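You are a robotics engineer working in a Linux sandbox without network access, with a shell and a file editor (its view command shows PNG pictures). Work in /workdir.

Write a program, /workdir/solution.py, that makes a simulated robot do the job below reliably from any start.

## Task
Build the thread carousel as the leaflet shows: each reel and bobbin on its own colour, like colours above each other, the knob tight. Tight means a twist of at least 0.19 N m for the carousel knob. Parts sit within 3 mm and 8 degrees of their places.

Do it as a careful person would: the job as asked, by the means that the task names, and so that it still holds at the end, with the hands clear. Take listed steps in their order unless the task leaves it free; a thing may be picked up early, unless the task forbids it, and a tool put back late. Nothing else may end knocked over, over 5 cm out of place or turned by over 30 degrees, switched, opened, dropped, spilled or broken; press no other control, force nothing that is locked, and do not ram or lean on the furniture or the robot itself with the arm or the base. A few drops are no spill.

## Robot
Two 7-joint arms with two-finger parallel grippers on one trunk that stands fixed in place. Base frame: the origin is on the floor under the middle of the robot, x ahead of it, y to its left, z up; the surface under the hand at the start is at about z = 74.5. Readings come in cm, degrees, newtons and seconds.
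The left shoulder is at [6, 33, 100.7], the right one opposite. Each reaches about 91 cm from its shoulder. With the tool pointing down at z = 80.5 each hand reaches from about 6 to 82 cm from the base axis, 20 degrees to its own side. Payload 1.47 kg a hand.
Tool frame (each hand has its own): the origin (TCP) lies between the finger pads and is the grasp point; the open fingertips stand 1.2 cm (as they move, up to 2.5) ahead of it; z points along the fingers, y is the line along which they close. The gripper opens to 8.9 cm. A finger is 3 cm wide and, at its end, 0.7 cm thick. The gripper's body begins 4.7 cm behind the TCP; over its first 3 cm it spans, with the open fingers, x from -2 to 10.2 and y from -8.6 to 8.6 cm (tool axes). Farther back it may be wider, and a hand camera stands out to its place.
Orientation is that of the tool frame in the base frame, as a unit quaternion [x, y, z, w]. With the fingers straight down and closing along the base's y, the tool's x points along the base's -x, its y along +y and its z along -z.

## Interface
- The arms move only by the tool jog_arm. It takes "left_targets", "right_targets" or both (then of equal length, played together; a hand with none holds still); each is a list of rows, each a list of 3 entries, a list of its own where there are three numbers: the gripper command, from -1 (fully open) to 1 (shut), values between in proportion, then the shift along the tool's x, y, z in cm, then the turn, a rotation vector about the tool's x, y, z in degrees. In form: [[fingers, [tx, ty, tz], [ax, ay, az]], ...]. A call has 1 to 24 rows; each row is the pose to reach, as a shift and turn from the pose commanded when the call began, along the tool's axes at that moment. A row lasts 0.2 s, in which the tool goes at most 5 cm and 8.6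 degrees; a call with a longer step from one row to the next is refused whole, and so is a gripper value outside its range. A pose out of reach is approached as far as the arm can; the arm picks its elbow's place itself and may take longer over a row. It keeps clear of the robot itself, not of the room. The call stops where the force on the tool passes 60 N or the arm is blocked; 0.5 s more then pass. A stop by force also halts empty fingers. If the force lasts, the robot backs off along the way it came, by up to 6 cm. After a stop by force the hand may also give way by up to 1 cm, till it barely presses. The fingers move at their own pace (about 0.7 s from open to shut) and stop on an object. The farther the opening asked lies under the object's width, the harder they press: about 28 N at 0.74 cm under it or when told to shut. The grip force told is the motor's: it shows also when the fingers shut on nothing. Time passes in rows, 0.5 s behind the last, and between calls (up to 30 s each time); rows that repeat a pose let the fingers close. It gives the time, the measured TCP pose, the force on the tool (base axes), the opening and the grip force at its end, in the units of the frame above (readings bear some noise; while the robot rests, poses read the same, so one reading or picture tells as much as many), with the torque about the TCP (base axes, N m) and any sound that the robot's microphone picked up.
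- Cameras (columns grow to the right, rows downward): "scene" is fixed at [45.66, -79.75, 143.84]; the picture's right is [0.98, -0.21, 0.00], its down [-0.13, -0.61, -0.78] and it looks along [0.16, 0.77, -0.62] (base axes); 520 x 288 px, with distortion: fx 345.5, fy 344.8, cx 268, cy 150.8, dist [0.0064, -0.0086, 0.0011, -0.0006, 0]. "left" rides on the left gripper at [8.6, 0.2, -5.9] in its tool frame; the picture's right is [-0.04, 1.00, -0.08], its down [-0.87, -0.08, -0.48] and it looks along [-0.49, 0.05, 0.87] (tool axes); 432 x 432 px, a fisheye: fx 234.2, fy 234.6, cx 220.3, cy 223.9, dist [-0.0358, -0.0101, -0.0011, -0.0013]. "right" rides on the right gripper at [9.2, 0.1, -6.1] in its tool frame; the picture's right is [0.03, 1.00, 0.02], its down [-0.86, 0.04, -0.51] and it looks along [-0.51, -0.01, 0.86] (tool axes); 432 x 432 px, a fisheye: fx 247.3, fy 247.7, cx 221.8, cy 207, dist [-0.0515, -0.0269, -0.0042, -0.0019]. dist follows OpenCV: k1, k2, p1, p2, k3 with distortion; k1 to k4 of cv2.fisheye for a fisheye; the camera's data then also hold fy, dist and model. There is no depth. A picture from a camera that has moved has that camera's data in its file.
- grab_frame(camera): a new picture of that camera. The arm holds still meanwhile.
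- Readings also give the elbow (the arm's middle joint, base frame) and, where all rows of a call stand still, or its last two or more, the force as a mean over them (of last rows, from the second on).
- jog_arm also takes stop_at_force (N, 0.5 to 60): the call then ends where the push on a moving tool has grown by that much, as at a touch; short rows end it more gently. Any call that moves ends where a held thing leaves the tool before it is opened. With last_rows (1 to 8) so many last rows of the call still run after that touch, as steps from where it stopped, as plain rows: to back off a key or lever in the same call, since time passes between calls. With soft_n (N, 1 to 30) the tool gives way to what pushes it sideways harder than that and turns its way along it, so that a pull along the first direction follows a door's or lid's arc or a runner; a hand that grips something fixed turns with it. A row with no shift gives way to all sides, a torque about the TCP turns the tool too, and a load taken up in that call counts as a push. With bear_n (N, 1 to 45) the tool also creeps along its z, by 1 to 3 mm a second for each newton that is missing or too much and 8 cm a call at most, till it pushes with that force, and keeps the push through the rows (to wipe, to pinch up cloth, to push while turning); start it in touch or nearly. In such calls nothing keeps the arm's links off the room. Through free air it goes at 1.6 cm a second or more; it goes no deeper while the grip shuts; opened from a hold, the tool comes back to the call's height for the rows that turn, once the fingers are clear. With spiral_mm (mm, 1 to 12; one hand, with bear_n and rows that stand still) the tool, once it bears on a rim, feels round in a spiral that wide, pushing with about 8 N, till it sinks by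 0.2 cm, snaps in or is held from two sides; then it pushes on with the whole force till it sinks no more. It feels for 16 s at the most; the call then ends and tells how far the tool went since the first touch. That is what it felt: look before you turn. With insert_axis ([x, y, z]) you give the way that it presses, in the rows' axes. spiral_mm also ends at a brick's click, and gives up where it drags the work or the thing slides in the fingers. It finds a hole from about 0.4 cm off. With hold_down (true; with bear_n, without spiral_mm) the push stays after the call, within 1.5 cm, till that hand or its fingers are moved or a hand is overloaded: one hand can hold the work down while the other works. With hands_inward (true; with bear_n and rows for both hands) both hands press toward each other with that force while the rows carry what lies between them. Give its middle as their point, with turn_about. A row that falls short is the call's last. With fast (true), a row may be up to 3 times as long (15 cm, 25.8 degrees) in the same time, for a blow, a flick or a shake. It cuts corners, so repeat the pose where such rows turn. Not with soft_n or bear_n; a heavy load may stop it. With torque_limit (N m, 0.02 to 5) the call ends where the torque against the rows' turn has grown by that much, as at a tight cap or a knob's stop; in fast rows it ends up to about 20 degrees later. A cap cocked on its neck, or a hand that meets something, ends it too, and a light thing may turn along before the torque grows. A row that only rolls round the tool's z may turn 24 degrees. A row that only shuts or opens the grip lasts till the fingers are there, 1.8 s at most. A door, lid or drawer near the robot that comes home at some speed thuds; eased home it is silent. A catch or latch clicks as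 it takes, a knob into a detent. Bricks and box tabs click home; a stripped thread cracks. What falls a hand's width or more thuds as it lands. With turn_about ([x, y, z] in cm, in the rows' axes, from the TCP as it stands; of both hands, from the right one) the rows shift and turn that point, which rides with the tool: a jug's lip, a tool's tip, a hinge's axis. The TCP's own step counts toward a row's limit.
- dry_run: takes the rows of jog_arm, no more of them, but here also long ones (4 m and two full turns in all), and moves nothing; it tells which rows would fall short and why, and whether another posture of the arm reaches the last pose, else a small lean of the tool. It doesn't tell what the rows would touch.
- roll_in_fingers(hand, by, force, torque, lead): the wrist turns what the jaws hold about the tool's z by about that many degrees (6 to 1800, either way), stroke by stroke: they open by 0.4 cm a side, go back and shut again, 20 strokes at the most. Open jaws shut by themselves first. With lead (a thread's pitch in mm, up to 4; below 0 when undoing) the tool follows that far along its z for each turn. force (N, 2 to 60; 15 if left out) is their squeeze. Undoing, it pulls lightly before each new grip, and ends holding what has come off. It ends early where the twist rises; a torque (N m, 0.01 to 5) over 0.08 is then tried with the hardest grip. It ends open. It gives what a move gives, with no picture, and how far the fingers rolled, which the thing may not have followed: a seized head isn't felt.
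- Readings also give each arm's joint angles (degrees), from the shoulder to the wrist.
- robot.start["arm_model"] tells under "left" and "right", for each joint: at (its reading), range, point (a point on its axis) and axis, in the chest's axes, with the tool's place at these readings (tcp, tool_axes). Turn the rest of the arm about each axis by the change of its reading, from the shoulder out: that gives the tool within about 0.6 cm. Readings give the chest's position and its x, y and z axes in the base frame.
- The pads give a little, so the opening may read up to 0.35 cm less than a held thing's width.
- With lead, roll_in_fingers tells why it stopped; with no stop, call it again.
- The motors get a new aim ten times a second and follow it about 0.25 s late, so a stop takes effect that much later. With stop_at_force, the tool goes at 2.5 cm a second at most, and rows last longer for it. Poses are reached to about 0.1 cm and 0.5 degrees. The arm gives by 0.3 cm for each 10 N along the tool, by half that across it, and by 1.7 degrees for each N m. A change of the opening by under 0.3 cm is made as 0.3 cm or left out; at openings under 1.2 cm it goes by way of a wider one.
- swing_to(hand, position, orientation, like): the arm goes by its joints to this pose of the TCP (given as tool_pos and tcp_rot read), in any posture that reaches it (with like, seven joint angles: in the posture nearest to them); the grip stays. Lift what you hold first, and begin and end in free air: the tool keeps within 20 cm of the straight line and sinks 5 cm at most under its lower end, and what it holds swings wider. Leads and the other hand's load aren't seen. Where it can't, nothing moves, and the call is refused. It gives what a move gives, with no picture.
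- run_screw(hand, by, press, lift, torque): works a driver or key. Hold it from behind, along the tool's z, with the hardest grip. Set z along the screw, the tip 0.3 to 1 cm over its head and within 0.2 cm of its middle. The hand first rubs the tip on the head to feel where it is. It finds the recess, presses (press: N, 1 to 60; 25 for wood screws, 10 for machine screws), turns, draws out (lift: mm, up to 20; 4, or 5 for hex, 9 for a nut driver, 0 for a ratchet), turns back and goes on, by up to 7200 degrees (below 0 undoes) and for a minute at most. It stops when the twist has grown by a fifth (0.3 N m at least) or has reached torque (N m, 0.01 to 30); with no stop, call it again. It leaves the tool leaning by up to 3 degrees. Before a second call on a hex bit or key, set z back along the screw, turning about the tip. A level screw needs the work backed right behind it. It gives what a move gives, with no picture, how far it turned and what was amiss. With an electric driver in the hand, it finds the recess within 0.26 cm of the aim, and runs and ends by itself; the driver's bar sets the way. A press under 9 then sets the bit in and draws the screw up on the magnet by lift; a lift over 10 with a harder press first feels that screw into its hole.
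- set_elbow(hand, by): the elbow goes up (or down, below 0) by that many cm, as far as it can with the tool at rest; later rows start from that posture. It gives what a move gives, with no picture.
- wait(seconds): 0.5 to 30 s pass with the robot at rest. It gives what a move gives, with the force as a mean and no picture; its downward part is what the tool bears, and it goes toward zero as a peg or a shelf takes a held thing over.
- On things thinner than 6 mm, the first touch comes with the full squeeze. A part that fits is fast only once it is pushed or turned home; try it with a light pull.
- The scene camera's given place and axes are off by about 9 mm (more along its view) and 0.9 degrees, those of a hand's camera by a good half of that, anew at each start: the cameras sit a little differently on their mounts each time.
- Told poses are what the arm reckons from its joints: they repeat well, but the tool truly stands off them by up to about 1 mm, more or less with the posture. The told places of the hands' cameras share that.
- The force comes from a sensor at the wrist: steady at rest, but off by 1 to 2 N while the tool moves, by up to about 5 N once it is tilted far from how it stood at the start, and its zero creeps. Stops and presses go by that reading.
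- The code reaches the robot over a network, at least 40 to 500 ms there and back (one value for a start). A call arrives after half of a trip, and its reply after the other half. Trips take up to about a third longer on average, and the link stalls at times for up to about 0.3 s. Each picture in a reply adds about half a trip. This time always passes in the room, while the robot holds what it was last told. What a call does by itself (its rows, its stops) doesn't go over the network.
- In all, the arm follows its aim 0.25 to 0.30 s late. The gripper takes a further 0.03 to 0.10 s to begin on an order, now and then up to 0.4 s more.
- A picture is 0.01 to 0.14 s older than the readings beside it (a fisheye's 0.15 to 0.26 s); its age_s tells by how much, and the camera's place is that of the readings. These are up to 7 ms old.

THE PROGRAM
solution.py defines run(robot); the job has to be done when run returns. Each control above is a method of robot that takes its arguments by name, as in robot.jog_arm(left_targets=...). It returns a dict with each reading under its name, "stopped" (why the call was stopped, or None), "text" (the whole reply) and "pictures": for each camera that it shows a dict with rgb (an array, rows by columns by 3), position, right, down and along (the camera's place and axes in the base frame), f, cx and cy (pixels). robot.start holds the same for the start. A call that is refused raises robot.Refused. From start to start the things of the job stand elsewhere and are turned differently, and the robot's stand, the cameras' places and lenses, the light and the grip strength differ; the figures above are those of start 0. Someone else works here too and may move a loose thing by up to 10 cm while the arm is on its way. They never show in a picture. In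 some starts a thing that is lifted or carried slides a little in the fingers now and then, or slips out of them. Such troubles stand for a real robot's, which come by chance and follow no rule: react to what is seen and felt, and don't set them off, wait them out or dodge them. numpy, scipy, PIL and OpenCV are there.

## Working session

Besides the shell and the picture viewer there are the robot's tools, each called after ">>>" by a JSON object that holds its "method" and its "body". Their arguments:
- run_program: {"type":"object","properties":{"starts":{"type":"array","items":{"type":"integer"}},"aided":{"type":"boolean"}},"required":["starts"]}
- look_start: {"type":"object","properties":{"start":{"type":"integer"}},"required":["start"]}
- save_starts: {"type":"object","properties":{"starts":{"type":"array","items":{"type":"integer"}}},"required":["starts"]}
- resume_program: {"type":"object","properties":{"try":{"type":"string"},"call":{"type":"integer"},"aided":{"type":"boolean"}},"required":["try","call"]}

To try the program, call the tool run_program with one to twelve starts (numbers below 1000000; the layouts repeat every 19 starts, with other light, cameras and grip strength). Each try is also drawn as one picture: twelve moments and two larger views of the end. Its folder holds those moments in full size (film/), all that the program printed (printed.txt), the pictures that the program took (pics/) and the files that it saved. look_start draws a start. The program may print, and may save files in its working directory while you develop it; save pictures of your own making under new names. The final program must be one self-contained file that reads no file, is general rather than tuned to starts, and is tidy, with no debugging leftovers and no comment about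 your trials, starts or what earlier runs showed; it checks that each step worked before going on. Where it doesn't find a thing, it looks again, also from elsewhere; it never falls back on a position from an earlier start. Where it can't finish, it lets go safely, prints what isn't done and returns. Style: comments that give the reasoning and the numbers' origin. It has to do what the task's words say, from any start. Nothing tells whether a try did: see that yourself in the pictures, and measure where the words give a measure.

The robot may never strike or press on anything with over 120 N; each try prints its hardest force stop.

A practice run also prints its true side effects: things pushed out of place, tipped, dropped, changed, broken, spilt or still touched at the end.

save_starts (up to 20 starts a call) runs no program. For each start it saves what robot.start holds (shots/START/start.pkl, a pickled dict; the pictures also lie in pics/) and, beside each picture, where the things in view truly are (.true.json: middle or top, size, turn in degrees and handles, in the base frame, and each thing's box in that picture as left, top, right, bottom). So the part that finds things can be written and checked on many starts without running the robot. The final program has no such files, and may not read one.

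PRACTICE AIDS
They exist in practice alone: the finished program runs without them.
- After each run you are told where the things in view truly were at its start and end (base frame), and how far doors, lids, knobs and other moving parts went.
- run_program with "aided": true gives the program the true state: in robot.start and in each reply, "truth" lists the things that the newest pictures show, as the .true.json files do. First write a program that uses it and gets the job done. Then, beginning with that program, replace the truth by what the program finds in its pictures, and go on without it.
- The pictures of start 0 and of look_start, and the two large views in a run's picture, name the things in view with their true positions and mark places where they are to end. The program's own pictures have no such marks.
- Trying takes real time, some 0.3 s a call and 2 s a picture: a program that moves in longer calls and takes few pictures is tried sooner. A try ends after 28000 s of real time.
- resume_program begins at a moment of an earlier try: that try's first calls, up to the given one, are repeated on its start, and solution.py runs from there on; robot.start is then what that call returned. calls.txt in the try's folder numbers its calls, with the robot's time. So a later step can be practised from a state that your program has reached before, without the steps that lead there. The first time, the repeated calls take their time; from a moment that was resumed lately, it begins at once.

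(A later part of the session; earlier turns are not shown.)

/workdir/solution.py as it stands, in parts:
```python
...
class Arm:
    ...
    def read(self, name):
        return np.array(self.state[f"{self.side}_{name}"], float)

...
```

```bash
cd /workdir && sed -n 961,1370p solution.py
```

```text
        axes = self.axes if axes is None else axes
        top = max(self.tcp[2] - 0.1, p[2])
        over, near = (at_height(p, top), axes), (at_height(p, min(top, p[2] + slowly)), axes)
        poses = self.line((self.tcp, self.axes), over) + self.line(over, near) + self.line(near, (p, axes), 0.2)
        return self.play(poses + poses[-1:], stop_at_force=force)

    def press(self, force, **options):
        return self.play([(self.tcp, self.axes)] * 4, bear_n=force, **options)

    def jaws(self, opening):
        self.asked_opening = float(np.clip(opening, 0, OPEN))
        return self.play([(self.tcp, self.axes)] * 3)

    def look(self):
        picture = self.robot.grab_frame(camera=self.side)["pictures"][self.side]
        return View(picture, self.mount, self.opening)


# ---------------------------------------------------------------------------
# What is known of the table, and where a hand fits in
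# ---------------------------------------------------------------------------

class Scene:
    CELL = 0.5

    def __init__(self):
        self.table, self.scale = 74.5, 1.0      # as told; measured before anything is touched
        self.base = self.deck = None            # the deck only once it sits on the post
        self.colours = None                     # of the spots, in the order of base.spots()
        self.loose, self.fitted, self.boards = {}, [], []
        self.leaflet = np.inf                   # it stands behind the base, no nearer than this
        self.cells = grid(np.arange(20, 90, self.CELL), np.arange(-55, 55, self.CELL), [0]).reshape(140, -1, 3)
        self.on_table = np.zeros(self.cells.shape[:2], bool)

    @property
    def plate(self):
        """The carousel's uppermost plate, by which it is located."""
        return self.deck or self.base

    def measured(self, base, views):
        """Take in one hand's measure of the base; the second hand's is averaged with the first."""
        share = 0.5 if self.base else 1.0
        self.scale += share * (base.scale - self.scale)
        self.table += share * (base.along(0)[2] - self.table)
        self.colours = self.colours or spot_colours(base, views)
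        self.base = Thing(BASE, self.scale, at_height(base.p, self.table + self.scale * POST_TOP / 2),
                          count_from(self.colours, base, views).R)
        self.leaflet = min(self.leaflet, base.p[0] + 13)

    def settled(self, thing, slant=8):
        """A part that slants by less than this stands flat on its floor, whose height is known better than its own."""
        if thing.axis[2] < 0 and thing.shape in REVERSIBLE:
            thing = thing.posed(thing.p, thing.R * [1, -1, -1])
        if thing.tilt > slant:
            return thing
        foot = thing.p[2] - thing.height / 2
        sink = min((foot - self.floor(thing.p, margin, thing.shape) for margin in (0, thing.radius)), key=abs)
        return thing.posed(thing.p - sink * (abs(sink) < 0.65) * UP, swing(thing.axis, UP) @ thing.R)

    def map_table(self, views):
        under = [gap(self.cells, thing.p) < thing.radius + thing.height / 2 + 3 for thing in self.things()]
        under += [board.distance(self.cells) < 2 for board in self.boards]
        self.on_table = bare_table(self.cells + self.table * UP, views) | np.any(under, axis=0)

    def move_carousel(self, plate):
        if self.deck:
            spin = plate.R @ self.base.R.T
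            # The deck has a few degrees of play on the post.
            self.base = self.base.posed(at_height(plate.p, self.base.p[2]),
                                        plate.R if norm(rotvec_of(spin)) > 7 else None)
            self.deck = plate
        else:
            self.base = plate

    def seat(self, name):
        """The part as it is to sit on the carousel."""
        shape, colour = name
        plate = self.base if shape in (SPACER, REEL, DECK) else self.deck
        p = plate.along(SEAT[shape] - SEAT.get(plate.shape, 0) + shape.height / 2)
        if colour:
            p = at_height(plate.spots()[self.colours.index(colour)], p[2])
        return Thing(shape, self.scale, p, plate.R, colour)

    def carousel(self):
        return [self.base] + [self.deck if name[0] is DECK else self.seat(name) for name in self.fitted]

    def things(self, but=None):
        return [thing for thing in self.carousel() + list(self.loose.values()) if thing.name != but]

    def obstacles(self, but):
        return np.vstack([thing.surface() for thing in self.things(but)] + [board.pegs for board in self.boards])

    def floor(self, points, margin=0.0, but=None):
        """The height of the table, board or plate under each point."""
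        z = np.full(np.shape(points)[:-1], self.table)
        for board in self.boards:
            z = np.where(board.distance(points) <= margin, self.table + BOARD, z)
        for plate in (self.loose.get((DECK, None)), self.base, self.deck):
            if plate and plate.shape is not but:
                z = np.where(gap(points, plate.p) <= plate.radius + margin, plate.along(PLATE[plate.shape.name])[2], z)
        return z

    def clearance(self, arm, p, axes, opening, points):
        """The room round the hand. Its body, whose shape is known less well, counts as 0.6 cm larger."""
        boxes = hand_boxes(opening)
        spare = np.r_[np.zeros(4), np.full(len(boxes) - 4, 0.6)]
        corners = p + box_corners(boxes) @ axes.T
        over_floor = (corners[..., 2] - self.floor(corners, 0.3)).min(axis=1) + np.where(spare, 0, 0.5)
        # The leaflet stands behind the parts, 3 cm at least, and leans back at 60 degrees.
        foot = max(self.leaflet, (p + 2.5 * axes[:, 2])[0] + 3.0)
        before_leaflet = (0.87 * (foot - corners[..., 0]) + 0.5 * (corners[..., 2] - self.table)).min(axis=1)
        off_things = box_distance((points - p) @ axes, boxes).min(axis=0, initial=9)
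        room = np.min([off_things, over_floor, before_leaflet + 0.6], axis=0)
        wrist = arm.wrist(p, axes)
        round_wrist = min(norm(points - wrist, axis=1).min(initial=99), wrist[2] - self.table) - 7.0
        return min((room - spare).min(), round_wrist)

    def safe_height(self, arm, p, axes, points):
        """How high the TCP has to be at this place for hand, wrist and load to pass 2 cm
        over all that is within 3 cm of them, and over a reel that may have been moved here."""
        balls = [(corner, 1.5, 0.0) for corner in box_corners(hand_boxes(arm.opening)).reshape(-1, 3) @ axes.T]
        balls += [(share * (arm.wrist(p, axes) - p), 7.0, 7.0) for share in (0.7, 1.0)]
        if arm.held:
            balls += [(point, 0.0, 0.0) for point in arm.held.surface()[::3] @ axes.T]
        points, reel_top = points[gap(points, p) < 40], self.table + 5.0
        return 2.0 + max(points[gap(points, p + offset) < wide + 3.0, 2].max(initial=reel_top) + deep - offset[2]
                         for offset, wide, deep in balls)

    def best_pose(self, arm, options, points, least):
        """Of the (cost, TCP, axes, opening) options, the best one that the arm reaches, also from
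        above, counting lack of room and the turn to get there as costs."""
        best = None
        heading = split_axes(arm.axes)[0]
        rated = [(cost + 0.001 * abs(arm.roll(p, axes)) + 0.002 * abs(wrap(split_axes(axes)[0] - heading)),
                  p, axes, opening) for cost, p, axes, opening in options
                 if arm.reaches(p, axes) and arm.reaches(p + 6 * UP, axes) and abs(arm.roll(p, axes)) < 152]
        for cost, p, axes, opening in sorted(rated, key=lambda option: option[0]):
            if best and cost > best[0]:
                break
            room = self.clearance(arm, p, axes, opening, points)
            cost += 25 * max(0.0, 0.7 - room) ** 2
            if room > least and (not best or cost < best[0]):
                best = cost, p, axes, opening
        return best

    def grasp(self, arm, part, failed):
        """How to take a part. Best is along its axis, so that it can go straight onto the carousel.
        A far one needs a leaning hand. A lying one is taken with so much lean that a quarter
        turn of the hand stands it up, or else anyhow, to be laid where there is room for that."""
        if part.tilt < 40:
            frame, top = swing(UP, part.axis), part.along(part.shape.height)
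            tall, depth, shallow = part.height, DEPTH[part.shape], 0.65
            ways = [(heading, lean, (lean > 0) * 0.5 + (lean > 10) * 3 + lean / 25)
                    for heading in np.arange(0.0, 360.0, 7.5) for lean in (0, 5, 10, 20, 27, 35, 42, 50)]
        else:
            frame, top = np.eye(3), part.p + part.radius * UP
            tall, depth, shallow = part.width, part.radius + 0.8, 0.8
            by_sides = {55: 0, 50: 0.3, -30: 0.6, 45: 0.9, -25: 1.2, -20: 1.5, 0: 6, 15: 6.5, 30: 7}
            by_ends = {0: 7, 15: 7.3, 30: 7.6, 45: 8}
            ways = [(bearing(part.axis) + 90 * k, lean, cost)
                    for k, leans in enumerate((by_sides, by_ends) * 2) for lean, cost in leans.items()]
        if part.shape is DECK:
            tall = part.height - PLATE["deck"]
            # Its turn on the post is prescribed, and the wrist has to be able to get there.
            spin = bearing(self.base.R[:, 0]) - bearing(part.R[:, 0]) - arm.outward(self.base.p)
            ways = [way for way in ways if abs(wrap(way[0] + spin)) < 125]
        options = []
        for heading, lean, cost in ways:
            axes = frame @ tool_axes(heading, lean)
            width = part.across(axes[:, 1])
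            cost += 8.0 * sum(abs(wrap(2 * (heading - other))) < 50 for other in failed)
            cost += 6.0 * (part.shape not in REVERSIBLE and axes[:, 2] @ part.axis > 0.1)
            # A leaning finger takes the part near its lower corner, which must clear the floor.
            aside = np.clip(lean / 25, -1, 1)
            deepest = min(depth, tall - 0.28 - (1.5 - abs(aside)) * np.sin(np.radians(abs(lean))))
            # In a tight place the jaws may open less, stand off the middle or go less deep, each at a cost.
            for extra, deep, shift, play in ((0, 1, 0, 1.8), (0.4, 1, 0, 1.1), (0.9, 1, 0.5, 1.1), (0.9, 1, -0.5, 1.1),
                                             (2.0, shallow, 0, 1.1), (5, 1, 1, 0.7), (5, 1, -1, 0.7)):
                if abs(aside + shift) <= 1 and width + play < OPEN:
                    p = top - deep * deepest * frame[:, 2] - axes @ [-aside - shift, 0, fingertip(width)]
                    options.append((cost + extra, p, axes, width + play))
        return self.best_pose(arm, options, self.obstacles(part.name), -0.15)

    def seating(self, arm, spins=np.arange(-180.0, 180.0, 3.0)):
        """The hand's pose that puts what it holds on its seat; only the deck's turn is prescribed."""
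        part = arm.load
        seat = self.seat(part.name)
        upright = swing(part.axis, UP)
        if part.shape is DECK:
            spins = [bearing(seat.R[:, 0]) - bearing((upright @ part.R)[:, 0])]
        options = []
        for spin in spins:
            axes = turn(spin * UP) @ upright @ arm.axes
            # From outside, the camera sees most of the plate.
            cost = -0.1 * axes[:2, 0] @ (seat.p - self.base.p)[:2]
            options += [(cost + 8 * short, seat.p + short * UP - axes @ arm.held.p, axes, part.width + 0.7)
                        for short in SHORT.get(part.shape, (0,))]
        points = self.obstacles(part.name) if part.colour else np.zeros((0, 3))
        return self.best_pose(arm, options, points, -0.2)

    def room(self, ignore=()):
        """For each cell, how far it is to the table's edge, a board or a thing."""
        room = cv2.distanceTransform(np.pad(self.on_table, 1).astype(np.uint8), cv2.DIST_L2, 5)[1:-1, 1:-1] * self.CELL
        away = [board.distance(self.cells) for board in self.boards]
        away += [gap(self.cells, thing.p) - max(thing.radius, thing.height / 2 * np.sin(np.radians(thing.tilt)))
                 for thing in [self.base, *self.loose.values()] if thing.shape not in ignore]
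        return np.min([room - 1.5, self.leaflet - self.cells[..., 0]] + away, axis=0)

    def work_spot(self, arms):
        """Where the base should stand: near both shoulders, clear of the rest, with a free straight way there."""
        room = self.room(ignore=(BASE,)).astype(np.float32) - self.base.radius
        ways = self.base.p[:2] + np.linspace(0, 1, 30)[:, None, None, None] * (self.cells - self.base.p)[..., :2]
        along = sample(room, (ways - self.cells[0, 0, :2])[..., ::-1] / self.CELL)
        cost = np.maximum(np.max([gap(self.cells, arm.shoulder) for arm in arms], axis=0), 53.0)
        narrowest = along.min(axis=0)
        cost += 0.8 * np.maximum(0, 5 - room) + np.maximum(0, 2 - narrowest) + 0.05 * gap(self.cells, self.base.p)
        cost[narrowest < np.minimum(along[0] - 0.2, 0.8)] = np.inf
        return at_height(self.cells[np.unravel_index(cost.argmin(), cost.shape)], self.base.p[2])

    def towing(self, arm, spot):
        """The cost and the poses for a hand to tow the base to a spot by its foremost peg, which swings to
        the very front like a trailer's hitch. The pull can be 20 N, more than the pads hold by friction,
        so the hand comes from the side and has one finger behind the peg."""
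        base, way = self.base, unit(spot - self.base.p)
        peg = max(base.spots() - base.p, key=lambda peg: peg @ way)
        askew = wrap(bearing(way) - bearing(peg))
        stages = [(base.p + far * way, turn(askew * (1 - np.exp(-far / base.radius)) * UP))
                  for far in np.linspace(0, gap(spot, base.p), 8)]
        points, plans = self.obstacles(base.name), []
        for aside in (-75, -60, -45, 45, 60, 75):
            # At this lean the hand clears the post. The fingers' lower corner goes to the peg's foot.
            axes = tool_axes(bearing(-peg) + aside, 45)
            grip = peg + 0.35 * UP - axes @ [-1.5, 0, fingertip(0.7)]
            poses = [(p + spin @ grip, spin @ axes) for p, spin in stages]
            room = min(self.clearance(arm, *pose, 2.5, points) if arm.reaches(*pose) else -9 for pose in poses)
            roll = max(abs(arm.roll(*pose)) for pose in poses)
            plans.append((25 * max(0.0, 0.7 - room) ** 2 + roll / 50 - abs(aside) / 15, poses))
        return min(plans, key=lambda plan: plan[0])

    def setting_down(self, arm, spots=None):
        """The hand's pose that stands what it holds on free table, where it can be taken from
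        straight above. If the hand can't turn or sink that far, the part may drop the last bit,
        from a slant well short of tipping, or is laid down again."""
        part = arm.load
        spins = [0.0] if spots else np.arange(0.0, 360.0, 15.0)
        if not spots:
            room = self.room() - max(part.radius, part.height / 2)
            cost = np.maximum(0, 5 - room) + 0.1 * np.abs(gap(self.cells, arm.shoulder) - 46)
            cost += 0.3 * np.maximum(0, 24 - gap(self.cells, self.base.p))
            cost[(room < 1.2) | (gap(self.cells, arm.shoulder) > 65)] = np.inf
            spots = []
            while np.isfinite(cost.min()) and len(spots) < 12:
                spots.append((cost.min(), self.cells[np.unravel_index(cost.argmin(), cost.shape)]))
                cost[gap(self.cells, spots[-1][1]) < 7] = np.inf
        ends = (1, -1) if part.shape in REVERSIBLE else (1,)
        tipping = np.degrees(np.arctan2(2 * part.radius, part.height))
        opening = min(arm.held_width + 1.5, OPEN)
        corners = box_corners(hand_boxes(opening)[:2]).reshape(-1, 3) - arm.held.p
        options = []
        for end, slant in product(ends, list(np.arange(0, 0.45 * tipping, 5.0)) + [90.0]):
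            axes = swing(end * part.axis, UP) @ arm.axes
            axes = turn(-slant * unit(split_axes(axes)[1])) @ axes
            a = np.radians(slant)
            height = self.table + part.height / 2 * np.cos(a) + part.radius * np.sin(a)
            drop = max(0.0, self.table + 0.2 - height - (corners @ axes[2]).min())
            if norm(split_axes(axes)[1]) < 62 and drop < tipping / 35:
                for spin in spins:
                    spun = turn(spin * UP) @ axes
                    options += [(cost + slant / 8 + 3 * drop, at_height(spot, height + drop) - spun @ arm.held.p,
                                 spun, opening) for cost, spot in spots]
        return self.best_pose(arm, options, self.obstacles(part.name), 0.2)


# ---------------------------------------------------------------------------
# The job
# ---------------------------------------------------------------------------

# Camera places from which each hand sees every bit of its half of the table at least twice.
LOOKOUTS = {"left": [(76, 10), (78, 32), (63, 22), (62, 40), (48, 36), (48, 14)],
            "right": [(74, -22), (75, -40), (60, -44), (45, -40), (45, -22), (60, -24), (56, -6)]}
MIDDLE_LOOKOUTS = [(38, -12), (38, 10), (54, 12), (56, -12), (70, -10), (68, 6)]
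# The hand's roll and lean, the camera's height, and how far the base lies to one side in the picture.
CALIBRATION_VIEWS = [(130, 0, 26.5, 0), (55, 25, 29, 0), (0, 45, 31, 0), (0, 30, 30, -17),
                     (0, 30, 30, 17), (0, 15, 39, 0), (-55, 25, 29, 0), (-130, 0, 26.5, 0)]
TIGHT = 0.26        # N m: the task's 0.19 and a margin for the wrist sensor's noise
PITCH = 1.25        # mm: the post's 0.8 cm thread is an M8


def need(condition, trouble):
    if not condition:
        raise Trouble(trouble)
    return condition


class Job:
    def __init__(self, robot):
        state = dict(robot.start)
        self.left, self.right = self.arms = [Arm(robot, side, state) for side in ("left", "right")]
        self.scene = Scene()
        self.last_seen = {}                             # where to look first for a part that is gone
        self.lost = set()                               # parts that a search did not turn up
        self.failed = {name: [] for name in NAMES}      # headings at which a grasp went wrong
        self.tight = False

    # -- Getting about ------------------------------------------------------

    def travel(self, arm, p, axes, settle=2):
        """Straight up, over all that is in the way, and straight down. Only one hand is over the work."""
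        for other in self.arms:
            if other is not arm and not other.parked:
                self.park(other)
        arm.parked = False
        for _ in range(2):
            if arm.cramped or (arm.tangled and not arm.held):
                self.untangle(arm)
            stopped = self.fly(arm, p, axes, settle)
            if not arm.cramped:
                break
        need(not stopped, f"the way was blocked: {stopped}")

    def fly(self, arm, p, axes, settle):
        scene, start = self.scene, (arm.tcp, arm.axes)
        way = [start] + arm.line(start, (p, axes), 3.2, unwind=True)
        if scene.base:
            points = scene.obstacles(arm.held and arm.held.name)
            heights = np.array([max(q[2], scene.safe_height(arm, q, a, points)) for q, a in way])
        else:
            heights = np.array([max(q[2], scene.table + POST_TOP + 5) for q, _ in way])
        # Climbing 2.3 cm in a step of 3.2 keeps each step within one row.
        steps = np.arange(len(way))
        heights = [(heights - 2.3 * np.abs(steps - k)).max() for k in steps]
        way = [start] + [(at_height(q, z), a) for z, (q, a) in zip(heights, way)] + [(p, axes)]
        poses = [(arm.within_reach(q, a), a) for one, two in zip(way, way[1:]) for q, a in arm.line(one, two)]
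        stopped = arm.play(poses + poses[-1:] * settle)
        need(arm.holds or not arm.held, "it slipped out")
        return stopped

    def untangle(self, arm):
        """Swing back to the plain posture, so high that the hand clears the post however it turns on the way."""
        p = np.array([46.0, 18.0 * arm.sign, self.scene.table + 34])
        axes = tool_axes(arm.outward(p) + np.clip(arm.roll(arm.tcp, arm.axes), -120, 120))
        self.fly(arm, p, axes, 0)
        arm.cramped = False
        # A swing that would stray too far is refused; then it is tried in two halves.
        for share in (1.0, 0.5, 1.0):
            like = (1 - share) * arm.read("joint angles") + share * arm.plain_posture(p, axes)
            with suppress(Trouble):
                arm.call("swing_to", hand=arm.side, position=p.tolist(), like=like.tolist(),
                         orientation=Rotation.from_matrix(axes).as_quat().tolist())
                if share == 1.0:
                    return

    def park(self, arm):
        p = np.array([30.0, 46.0 * arm.sign, self.scene.table + 30])
        self.fly(arm, p, tool_axes(arm.outward(p) + np.clip(arm.roll(arm.tcp, arm.axes), -130, 130)), 0)
        arm.parked = True

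    def look_from(self, arm, xy, height, heading=None, lean=None):
        """A picture with the camera this high over a place. At a lean of 32 degrees it looks straight
        down; near the shoulder that would put the hand in line with the forearm, where the wrist flips."""
        eye = at_height(xy, self.scene.table + height)
        lean = np.clip(gap(eye, arm.shoulder) - 28, 10, 32) if lean is None else lean
        axes = tool_axes(arm.outward(eye) if heading is None else heading, lean)
        self.travel(arm, arm.within_reach(eye - axes @ arm.mount.eye, axes), axes)
        return arm.look()

    # -- Finding things -----------------------------------------------------

    def spot_base(self, view):
        middle = view.eye + view.R[:, 2] * 20
        plate = find_plate(BASE, 1.0, Sweep([view], middle - 32, middle + 32), [self.scene.table + PLATE["base"]], 0.12)
        return plate if plate and plate.score > 0.6 else None

    def calibrate(self, arm):
        """Look at the empty base from eight sides. That gives the camera's error on its mount,
        the table's height and the kit's scale."""
        scene = self.scene
        base = scene.base
        for lookout in [(62, -4)] + MIDDLE_LOOKOUTS[::-1]:
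            base = base or self.spot_base(self.look_from(arm, lookout, 36))
            side = 1 if arm.roll(arm.tcp, arm.axes) > 0 else -1
            seen = []
            for roll, lean, height, aside in CALIBRATION_VIEWS:
                if base:
                    heading = arm.outward(base.p) + side * roll
                    ahead = height * np.tan(np.radians(24 - lean))
                    place = base.p + ahead * level(heading) + aside * level(heading + 90)
                    view = self.look_from(arm, place, height, heading, lean)
                    plate = self.spot_base(view)
                    seen += [(view, plate)] if plate else []
                    base = plate or base
            if len(seen) < 6:
                base = None
            elif gap(seen[0][1].p, base.p) < 4:
                views, plates = zip(*seen)
                base, misfit = calibrate(views, plates)
                # Views of a base that stood still agree within 0.1 cm.
                if misfit.max() < 0.15:
                    scene.measured(base, views)
                    return list(views)
                arm.mount.correct(np.zeros(6))
        raise Trouble("the base was not found")

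    def scan(self, arm, lookouts, wanted):
        """Look down from these places for the wanted parts, and for any that are no longer where they were."""
        scene = self.scene
        arm.asked_opening = OPEN
        views = [self.look_from(arm, lookout, 29.5) for lookout in lookouts]
        sweep = Sweep(views, np.min(lookouts, axis=0) - 16, np.max(lookouts, axis=0) + 16)
        wanted = list(wanted)
```

```bash
cd /workdir && sed -n 1371,1761p solution.py
```

```text
        for name, thing in list(scene.loose.items()):
            in_sight = sum(gap(view.eye, thing.p) < 18 for view in views) > 1
            if in_sight and match(thing, views, scene.things(name))[0] < 0.25:
                wanted.append(name)
                self.forget(name)
        if (DECK, None) in wanted:
            wanted.remove((DECK, None))
            deck = find_plate(DECK, scene.scale, sweep, scene.table + PLATE["deck"] + np.array([0, BOARD]), 0.05)
            if deck and deck.score > 0.55:
                scene.loose[deck.name] = count_from(scene.colours, deck, views)
        places = resting_places(sweep, scene.table, scene.things(), any(name in self.last_seen for name in wanted))
        scene.loose.update(find_parts(wanted, scene.scale, sweep, places, scene.things()))
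        return sweep

    def survey(self):
        scene, views = self.scene, []
        for arm, shapes in ((self.right, (DECK, DISH, CUSHION, KNOB)), (self.left, (SPACER, REEL, BOBBIN))):
            views += self.calibrate(arm)
            sweep = self.scan(arm, LOOKOUTS[arm.side], [name for name in NAMES if name[0] in shapes])
            views += sweep.views
            board = find_board(sweep, scene.table + BOARD, scene.things())
            if board:
                scene.boards.append(board)
                if REEL in shapes:
                    board.add_pegs(scene.scale)
        scene.map_table(views)
        for name in NAMES:
            if name not in scene.loose:
                with suppress(Trouble):
                    self.search(name)

    def forget(self, name):
        self.last_seen[name] = self.scene.loose.pop(name).p

    def doubt(self, name, trouble):
        """The part is not as it was believed to be, so it has to be looked for anew."""
        self.forget(name)
        raise Trouble(trouble)

    def nearest_arm(self, p):
        return min(self.arms, key=lambda arm: gap(p, arm.shoulder) + 12 * arm.parked)

    def search(self, name):
        """First round the place where the part was last, then all over the table."""
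        rounds = [(arm, LOOKOUTS[arm.side]) for arm in self.arms] + [(self.right, MIDDLE_LOOKOUTS)]
        if name in self.last_seen:
            p = self.last_seen[name]
            rounds.sort(key=lambda r: gap(np.mean(r[1], axis=0), p[:2]))
            rounds.insert(0, (self.nearest_arm(p), p[:2] + 9 * level(np.array([45.0, 135, 225, 315]))[:, :2]))
        for arm, lookouts in rounds:
            self.scan(arm, lookouts, [name])
            if name in self.scene.loose:
                self.lost.discard(name)
                return
        self.lost.add(name)
        raise Trouble("it was not found")

    def locate(self, arm, views):
        """Bring the carousel's place up to date; tells whether it was about where it was believed to be."""
        scene = self.scene
        plate = scene.plate
        seen = track(plate, views, scene.things(plate.name))
        known = seen.score > 0.5
        if not known:
            seen = refind_plate(plate, views[-1:], ())
            need(seen.score > 0.35, "the carousel was not seen")
            seen = count_from(scene.colours, seen, views[-1:])
        scene.move_carousel(seen)
        return known

    def look_at_carousel(self, arm):
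        p = self.scene.base.p
        for aside in (0, 90, -90):
            with suppress(Trouble):
                view = self.look_from(arm, p + (8 if aside else 2) * level(arm.outward(p) + aside), 31)
                self.locate(arm, [view])
                return view
        raise Trouble("the carousel was not found")

    def is_seated(self, arm, name):
        """Whether the part shows on its seat, from where the hand is or else from above."""
        scene = self.scene
        for look in (arm.look, lambda: self.look_at_carousel(arm)):
            view = look()
            plate = track(scene.plate, [view], scene.things(scene.plate.name))
            if plate.score > 0.5:
                scene.move_carousel(plate)
            if track(scene.seat(name), [view], scene.things(name), 0.2).score > 0.35:
                return True
        return False

    # -- Handling -----------------------------------------------------------

    def draw_base_near(self):
        """Where the base starts, no hand reaches over its post with the fingers down. It may weigh more
        than a hand can carry, and a pull on the post would tip it, so it is towed low, by a peg."""
        scene = self.scene
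        for _ in range(6):
            base, spot = scene.base, scene.work_spot(self.arms)
            if gap(spot, base.p) < 3:
                return
            arm = min(self.arms, key=lambda arm: scene.towing(arm, spot)[0] + 0.3 * arm.parked)
            poses = scene.towing(arm, spot)[1]
            p, axes = poses[0]
            arm.asked_opening = 2.5
            try:
                self.travel(arm, p - 8 * axes[:, 2], axes)
                if not self.locate(arm, [arm.look()]):
                    continue
                need(not arm.move(p + scene.base.p - base.p, axes, stop_at_force=5), "the hand met it")
                arm.jaws(0)
                need(0.25 < arm.opening < 1.0, "the jaws missed the peg")
                poses[0] = arm.tcp, arm.axes
                stopped = arm.play([row for one, two in zip(poses, poses[1:]) for row in arm.line(one, two, 1.0)])
                spin = turn(rotvec_of(arm.axes @ axes.T) * UP)
                scene.move_carousel(base.posed(at_height(arm.tcp + spin @ (base.p - p), base.p[2]), spin @ base.R))
                need(not stopped, stopped)
            except Trouble as trouble:
                print(f"The base: {trouble}")
            arm.jaws(2.5)
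            arm.move(arm.tcp - 5 * arm.axes[:, 2], settle=0)
            self.look_at_carousel(arm)
        over_post = scene.base.along(POST_TOP + SPACER.height + 5)
        need(any(arm.reaches(over_post, tool_axes(0)) for arm in self.arms), "the base could not be drawn within reach")

    def best_grasp(self, name):
        """The better hand for a part, and its grasp."""
        part = self.scene.settled(self.scene.loose[name])
        choices = []
        for arm in self.arms:
            distance = gap(part.p, arm.shoulder)
            grasp = distance < 90 and self.scene.grasp(arm, part, self.failed[name])
            if grasp:
                choices.append((arm, (grasp[0] + 2.5 * arm.parked + 0.01 * distance, *grasp[1:])))
        return min(choices, key=lambda choice: choice[1][0], default=None)

    def see_part(self, name, views):
        scene = self.scene
        part = track(scene.loose[name], views, scene.things(name))
        if part.score < (0.3 if part.tilt < 40 else 0.2):
            self.doubt(name, "it is no longer there")
        scene.loose[name] = part
        return part

    def pick(self, name):
        scene = self.scene
        part = scene.loose[name] = scene.settled(scene.loose[name])
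        arm, (_, p, axes, opening) = need(self.best_grasp(name), "there is no room for the fingers")
        offset, width = p - part.p, part.across(axes[:, 1])
        arm.asked_opening = opening
        self.travel(arm, at_height(p, max(p[2] + 4, scene.table + 9)), axes)
        views = [arm.look()]
        part = self.see_part(name, views)
        self.failed[name].append(split_axes(axes)[0])
        if arm.lower(part.p + offset, axes):
            arm.move(arm.tcp + 0.15 * UP)
            if arm.tcp[2] - (part.p + offset)[2] > 0.4 * DEPTH[part.shape]:
                self.doubt(name, "the fingers met something")
            offset = arm.tcp - part.p
        views.append(arm.look())
        self.see_part(name, views[1:])
        scene.loose[name] = part
        part = self.see_part(name, views)
        if norm(part.p + offset - arm.tcp) > 0.25:
            arm.move(part.p + offset, axes, step=0.2, stop_at_force=4)
        arm.jaws(width - 1.2)
        if abs(arm.opening - width) > 0.35:
            arm.jaws(opening)
            self.doubt(name, "the jaws missed it")
        # The jaws centre the part and set it square between them.
        self.failed[name].clear()
        arm.load = scene.loose.pop(name)
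        held, square = arm.held, [1, 0, 1] if width == part.width else [0, 1, 0]
        arm.held = held.posed(held.p * [1, 0, 1], swing(held.axis, unit(held.axis * square)) @ held.R)
        return arm

    def see_load(self, arm, view):
        """Measure how the part sits in the jaws: it may have slid or swung between them."""
        need(arm.holds, "it slipped out")
        part, axes = arm.load, arm.axes
        turns = (0.5, 2, 4) if part.shape is DECK else (0.01,) * 3

        def best_pose(shifts, angles):
            guesses = [best_shift(part.posed(part.p, turn(angle * axes[:, 1]) @ part.R), [view], (), shifts @ axes.T)
                       for angle in angles]
            best = guesses[np.argmax([guess.score for guess in guesses] - 0.004 * np.abs(angles))]
            return fit(best, [view], slack=(0.1, 0.1, 0.001) + turns, frame=axes, reaches=(1.5,) * 3)

        # One picture confuses depth with distance, so a large slide is believed only on clear evidence.
        near = best_pose(grid(span(0.4, 0.05), span(0.1, 0.05), [0]), span(8 * (part.shape in (SPACER, REEL)), 2))
        far = best_pose(grid(span(1.0, 0.1), [0], span(1.0, 0.1)), span(30, 5))
        arm.load = far if far.score > near.score + 0.2 else near

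    def let_go(self, arm, opening, rise):
        arm.jaws(opening)
        arm.held = None
        arm.move(arm.within_reach(arm.tcp + rise * UP, arm.axes), step=2.0, settle=2)

    def set_down(self, arm):
        scene = self.scene
        pose = need(scene.setting_down(arm), "there is no room to set it down")
        self.travel(arm, pose[1] + 4 * UP, pose[2])
        self.see_load(arm, arm.look())
        _, p, axes, opening = scene.setting_down(arm, [(0, arm.load.p)]) or pose
        arm.lower(p - 0.4 * UP, axes, force=3)
        need(arm.holds, "it slipped out")
        part = arm.load
        self.let_go(arm, opening, 4)
        drop = part.surface()[:, 2].min() - scene.table
        scene.loose[part.name] = scene.settled(part.posed(part.p - drop * UP), 35)

    def insert(self, arm):
        """Line the part's bore up with its pin, both seen by the same camera, and lower it."""
        scene, shape = self.scene, arm.held.shape
        pin = scene.base.along(PIN.get(shape, POST_TOP))[2]

        def over_pin(pose, height):
            _, p, axes, _ = pose
            return p + (pin + height - (p + axes @ arm.held.p)[2] + arm.held.height / 2) * UP, axes

        pose, views = scene.seating(arm), []
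        for _ in range(6):
            need(pose and arm.held.axis[2] < -0.96, "it sits askew in the jaws")
            p, axes = over_pin(pose, 1.2 if views else 5.0)
            if views and not arm.cramped and arm.is_near(p, axes, 12, 20):
                arm.move(p, axes, step=2.0, settle=2)
            else:
                # The deck would hide the base from the camera, so its first look is from beside.
                self.travel(arm, p - (8 if shape is DECK else 0) * axes[:, 0], axes)
                views = []
            views = views[:1] + [arm.look()]
            self.see_load(arm, views[-1])
            views[-1].load = arm.load
            if not self.locate(arm, views):
                views = []
            pose = scene.seating(arm, [0.0]) or scene.seating(arm)
            if pose and len(views) > 1 and arm.is_near(*over_pin(pose, 1.2), 0.7, 8):
                if not arm.move(*over_pin(pose, 0.5)) and self.push_home(arm, pose[1], pose[2]):
                    return
                arm.move(at_height(arm.tcp, over_pin(pose, 1.2)[0][2]), step=1.0)
        raise Trouble("it does not go on")

    def push_home(self, arm, p, axes):
        """Lower the part onto its seat. Where it catches, press it gently with a hand that gives
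        way; where it has landed on the pin or on the post's shoulder, feel for the way in."""
        height = np.inf
        for way in ({"soft_n": 2}, {"spiral_mm": 3}) * 2:
            if arm.tcp[2] < height - 0.1 and arm.tcp[2] > p[2] + 0.5:
                arm.lower(p - 0.2 * UP, axes, slowly=20)
            if self.is_home(arm, p):
                return True
            height = arm.tcp[2]
            arm.press(5, **way)
            p = at_height(arm.tcp, p[2])
        return self.is_home(arm, p)

    def is_home(self, arm, p):
        """The knob sinks too little to go by its height: it is on if it resists a pull after a short turn.
        The arm's give turns the pull into about 10 N, half the carousel's weight."""
        need(arm.holds, "it slipped out")
        if arm.held.shape is not KNOB:
            return arm.tcp[2] < p[2] + 0.5
        axes = arm.axes
        arm.move(arm.tcp, turn(-20 * UP) @ axes, bear_n=4)
        height = arm.tcp[2]
        arm.move(arm.tcp + 0.7 * UP, step=0.2, settle=2)
        caught = arm.tcp[2] < height + 0.2 and arm.read("ft_force")[2] < -3
        arm.move(arm.tcp - 0.4 * UP, None if caught else axes)
        return caught

    def tighten(self, arm):
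        """The knob takes five to six turns; a call makes two or three."""
        if not arm.holds:
            arm.jaws(arm.held.width + 1.5)
            arm.lower(arm.tcp + self.scene.seat(arm.held.name).p + SHORT[KNOB][0] * UP - arm.load.p)
        entry = arm.tcp[2]
        for _ in range(5):
            stopped = arm.call("roll_in_fingers", hand=arm.side, by=1800, torque=TIGHT, lead=PITCH)
            need(arm.holds, "it came off the post")
            if stopped:
                break
        if arm.tcp[2] > entry - 0.2:
            arm.call("roll_in_fingers", hand=arm.side, by=-1080, lead=-PITCH)
            raise Trouble("it jammed at the start of the thread")
        self.tight = "torque asked" in (stopped or "")
        # The base itself turns at about 0.3 N m, on a slick table sooner. Pressing on it holds it better.
        for _ in range(0 if self.tight else 6):
            arm.jaws(arm.held.width + 1.5)
            arm.play(arm.line((arm.tcp, arm.axes), (arm.tcp, tool_axes(arm.outward(arm.tcp) + 30)), unwind=True))
            arm.jaws(0)
            stroke = [(arm.tcp, turn(-angle * UP) @ arm.axes) for angle in range(0, 72, 3)]
            arm.play(stroke, bear_n=12, torque_limit=TIGHT)
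            if abs(arm.read("torque")[2]) > 0.9 * TIGHT:
                self.tight = True
                break

    def fit_part(self, name):
        scene = self.scene
        arm = self.pick(name)
        if arm.held.axis[2] > -0.97 or not scene.seating(arm):
            self.set_down(arm)
            return
        opening = arm.held.width + 0.7
        try:
            self.insert(arm)
        except Trouble:
            # What slips out right over its pin may have slid down it.
            if arm.holds or gap(arm.load.p, scene.seat(name).p) > 1:
                raise
        if name[0] is KNOB:
            self.tighten(arm)
        self.last_seen[name] = arm.load.p
        self.let_go(arm, opening, 4)
        need(self.tight or self.is_seated(arm, name), "it is not on its seat")
        if name[0] is DECK:
            scene.deck = scene.seat(name)
        scene.fitted.append(name)

    def make_room(self, name):
        """No hand fits round a part: put its nearest neighbour aside."""
        loose = self.scene.loose
        for other in sorted(loose, key=lambda other: gap(loose[other].p, loose[name].p))[1:]:
            if gap(loose[other].p, loose[name].p) < loose[other].radius + 6 and self.best_grasp(other):
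                return self.set_down(self.pick(other))
        self.doubt(name, "there is no room for the fingers")

    def recover(self):
        """After a trouble: stand what is still held on the table, and note where anything fell."""
        for arm in self.arms:
            for _ in range(3):
                if arm.holds:
                    try:
                        self.set_down(arm)
                    except Trouble as trouble:
                        print(f"Setting down: {trouble}")
            if arm.held:
                self.last_seen[arm.held.name] = arm.load.p
                if arm.holds:
                    arm.lower(at_height(arm.tcp, self.scene.table), slowly=30, force=3)
                    self.let_go(arm, arm.held_width + 1.5, 4)
                arm.held = None

    def easiest(self, names, attempts):
        """Parts that are easy to take go first and make room round the others. One that has
        just gone astray is looked for at once, since it may lie in the way."""
        def cost(name):
            if name not in self.scene.loose:
                return 100 if name in self.lost else -100
            choice = self.best_grasp(name)
            return (choice[1][0] + 20 * (self.scene.loose[name].tilt > 40) if choice else 100) + attempts[name]

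        return min(names, key=cost) if len(names) > 1 else names[0]

    def build(self):
        for step in STEPS:
            attempts = dict.fromkeys(step, 0)
            while names := [name for name in step if name not in self.scene.fitted]:
                name = self.easiest(names, attempts)
                attempts[name] += 1
                need(attempts[name] <= 14, f"the {title(name)} could not be fitted")
                try:
                    if name not in self.scene.loose:
                        self.search(name)
                    elif self.best_grasp(name):
                        self.fit_part(name)
                    else:
                        self.make_room(name)
                except Trouble as trouble:
                    print(f"The {title(name)}: {trouble}")
                    self.recover()


def run(robot):
    job = Job(robot)
    try:
        job.survey()
        job.draw_base_near()
        job.build()
    except Trouble as trouble:
        print(f"Stopped: {trouble}.")
        with suppress(Trouble):
            job.recover()
    for arm in job.arms:
        if not arm.parked:
            with suppress(Trouble):
                job.park(arm)
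    missing = [title(name) for name in NAMES if name not in job.scene.fitted]
    if missing:
        print(f"Not fitted: {', '.join(missing)}.")
    else:
        print("The carousel is built." if job.tight else "The knob is not tight.")
```

```bash
cd /workdir && python - <<'E'
import glob,re
txt="\n\n\n".join(open(f).read().strip("\n") for f in sorted(glob.glob("src/[a-z]_*.py")))+"\n"
open("solution.py","w").write(txt)
E
python -m py_compile solution.py && diff <(cat src/[a-z]_*.py) solution.py; python -m pyflakes solution.py 2>&1 | head; md5sum solution.py; cp solution.py dev/final_030.py
```

```text
291a292
> 
815a817
> 
python3.13: No module named pyflakes
46f2485dc076c063b3fe210ff3651a9d  solution.py
```

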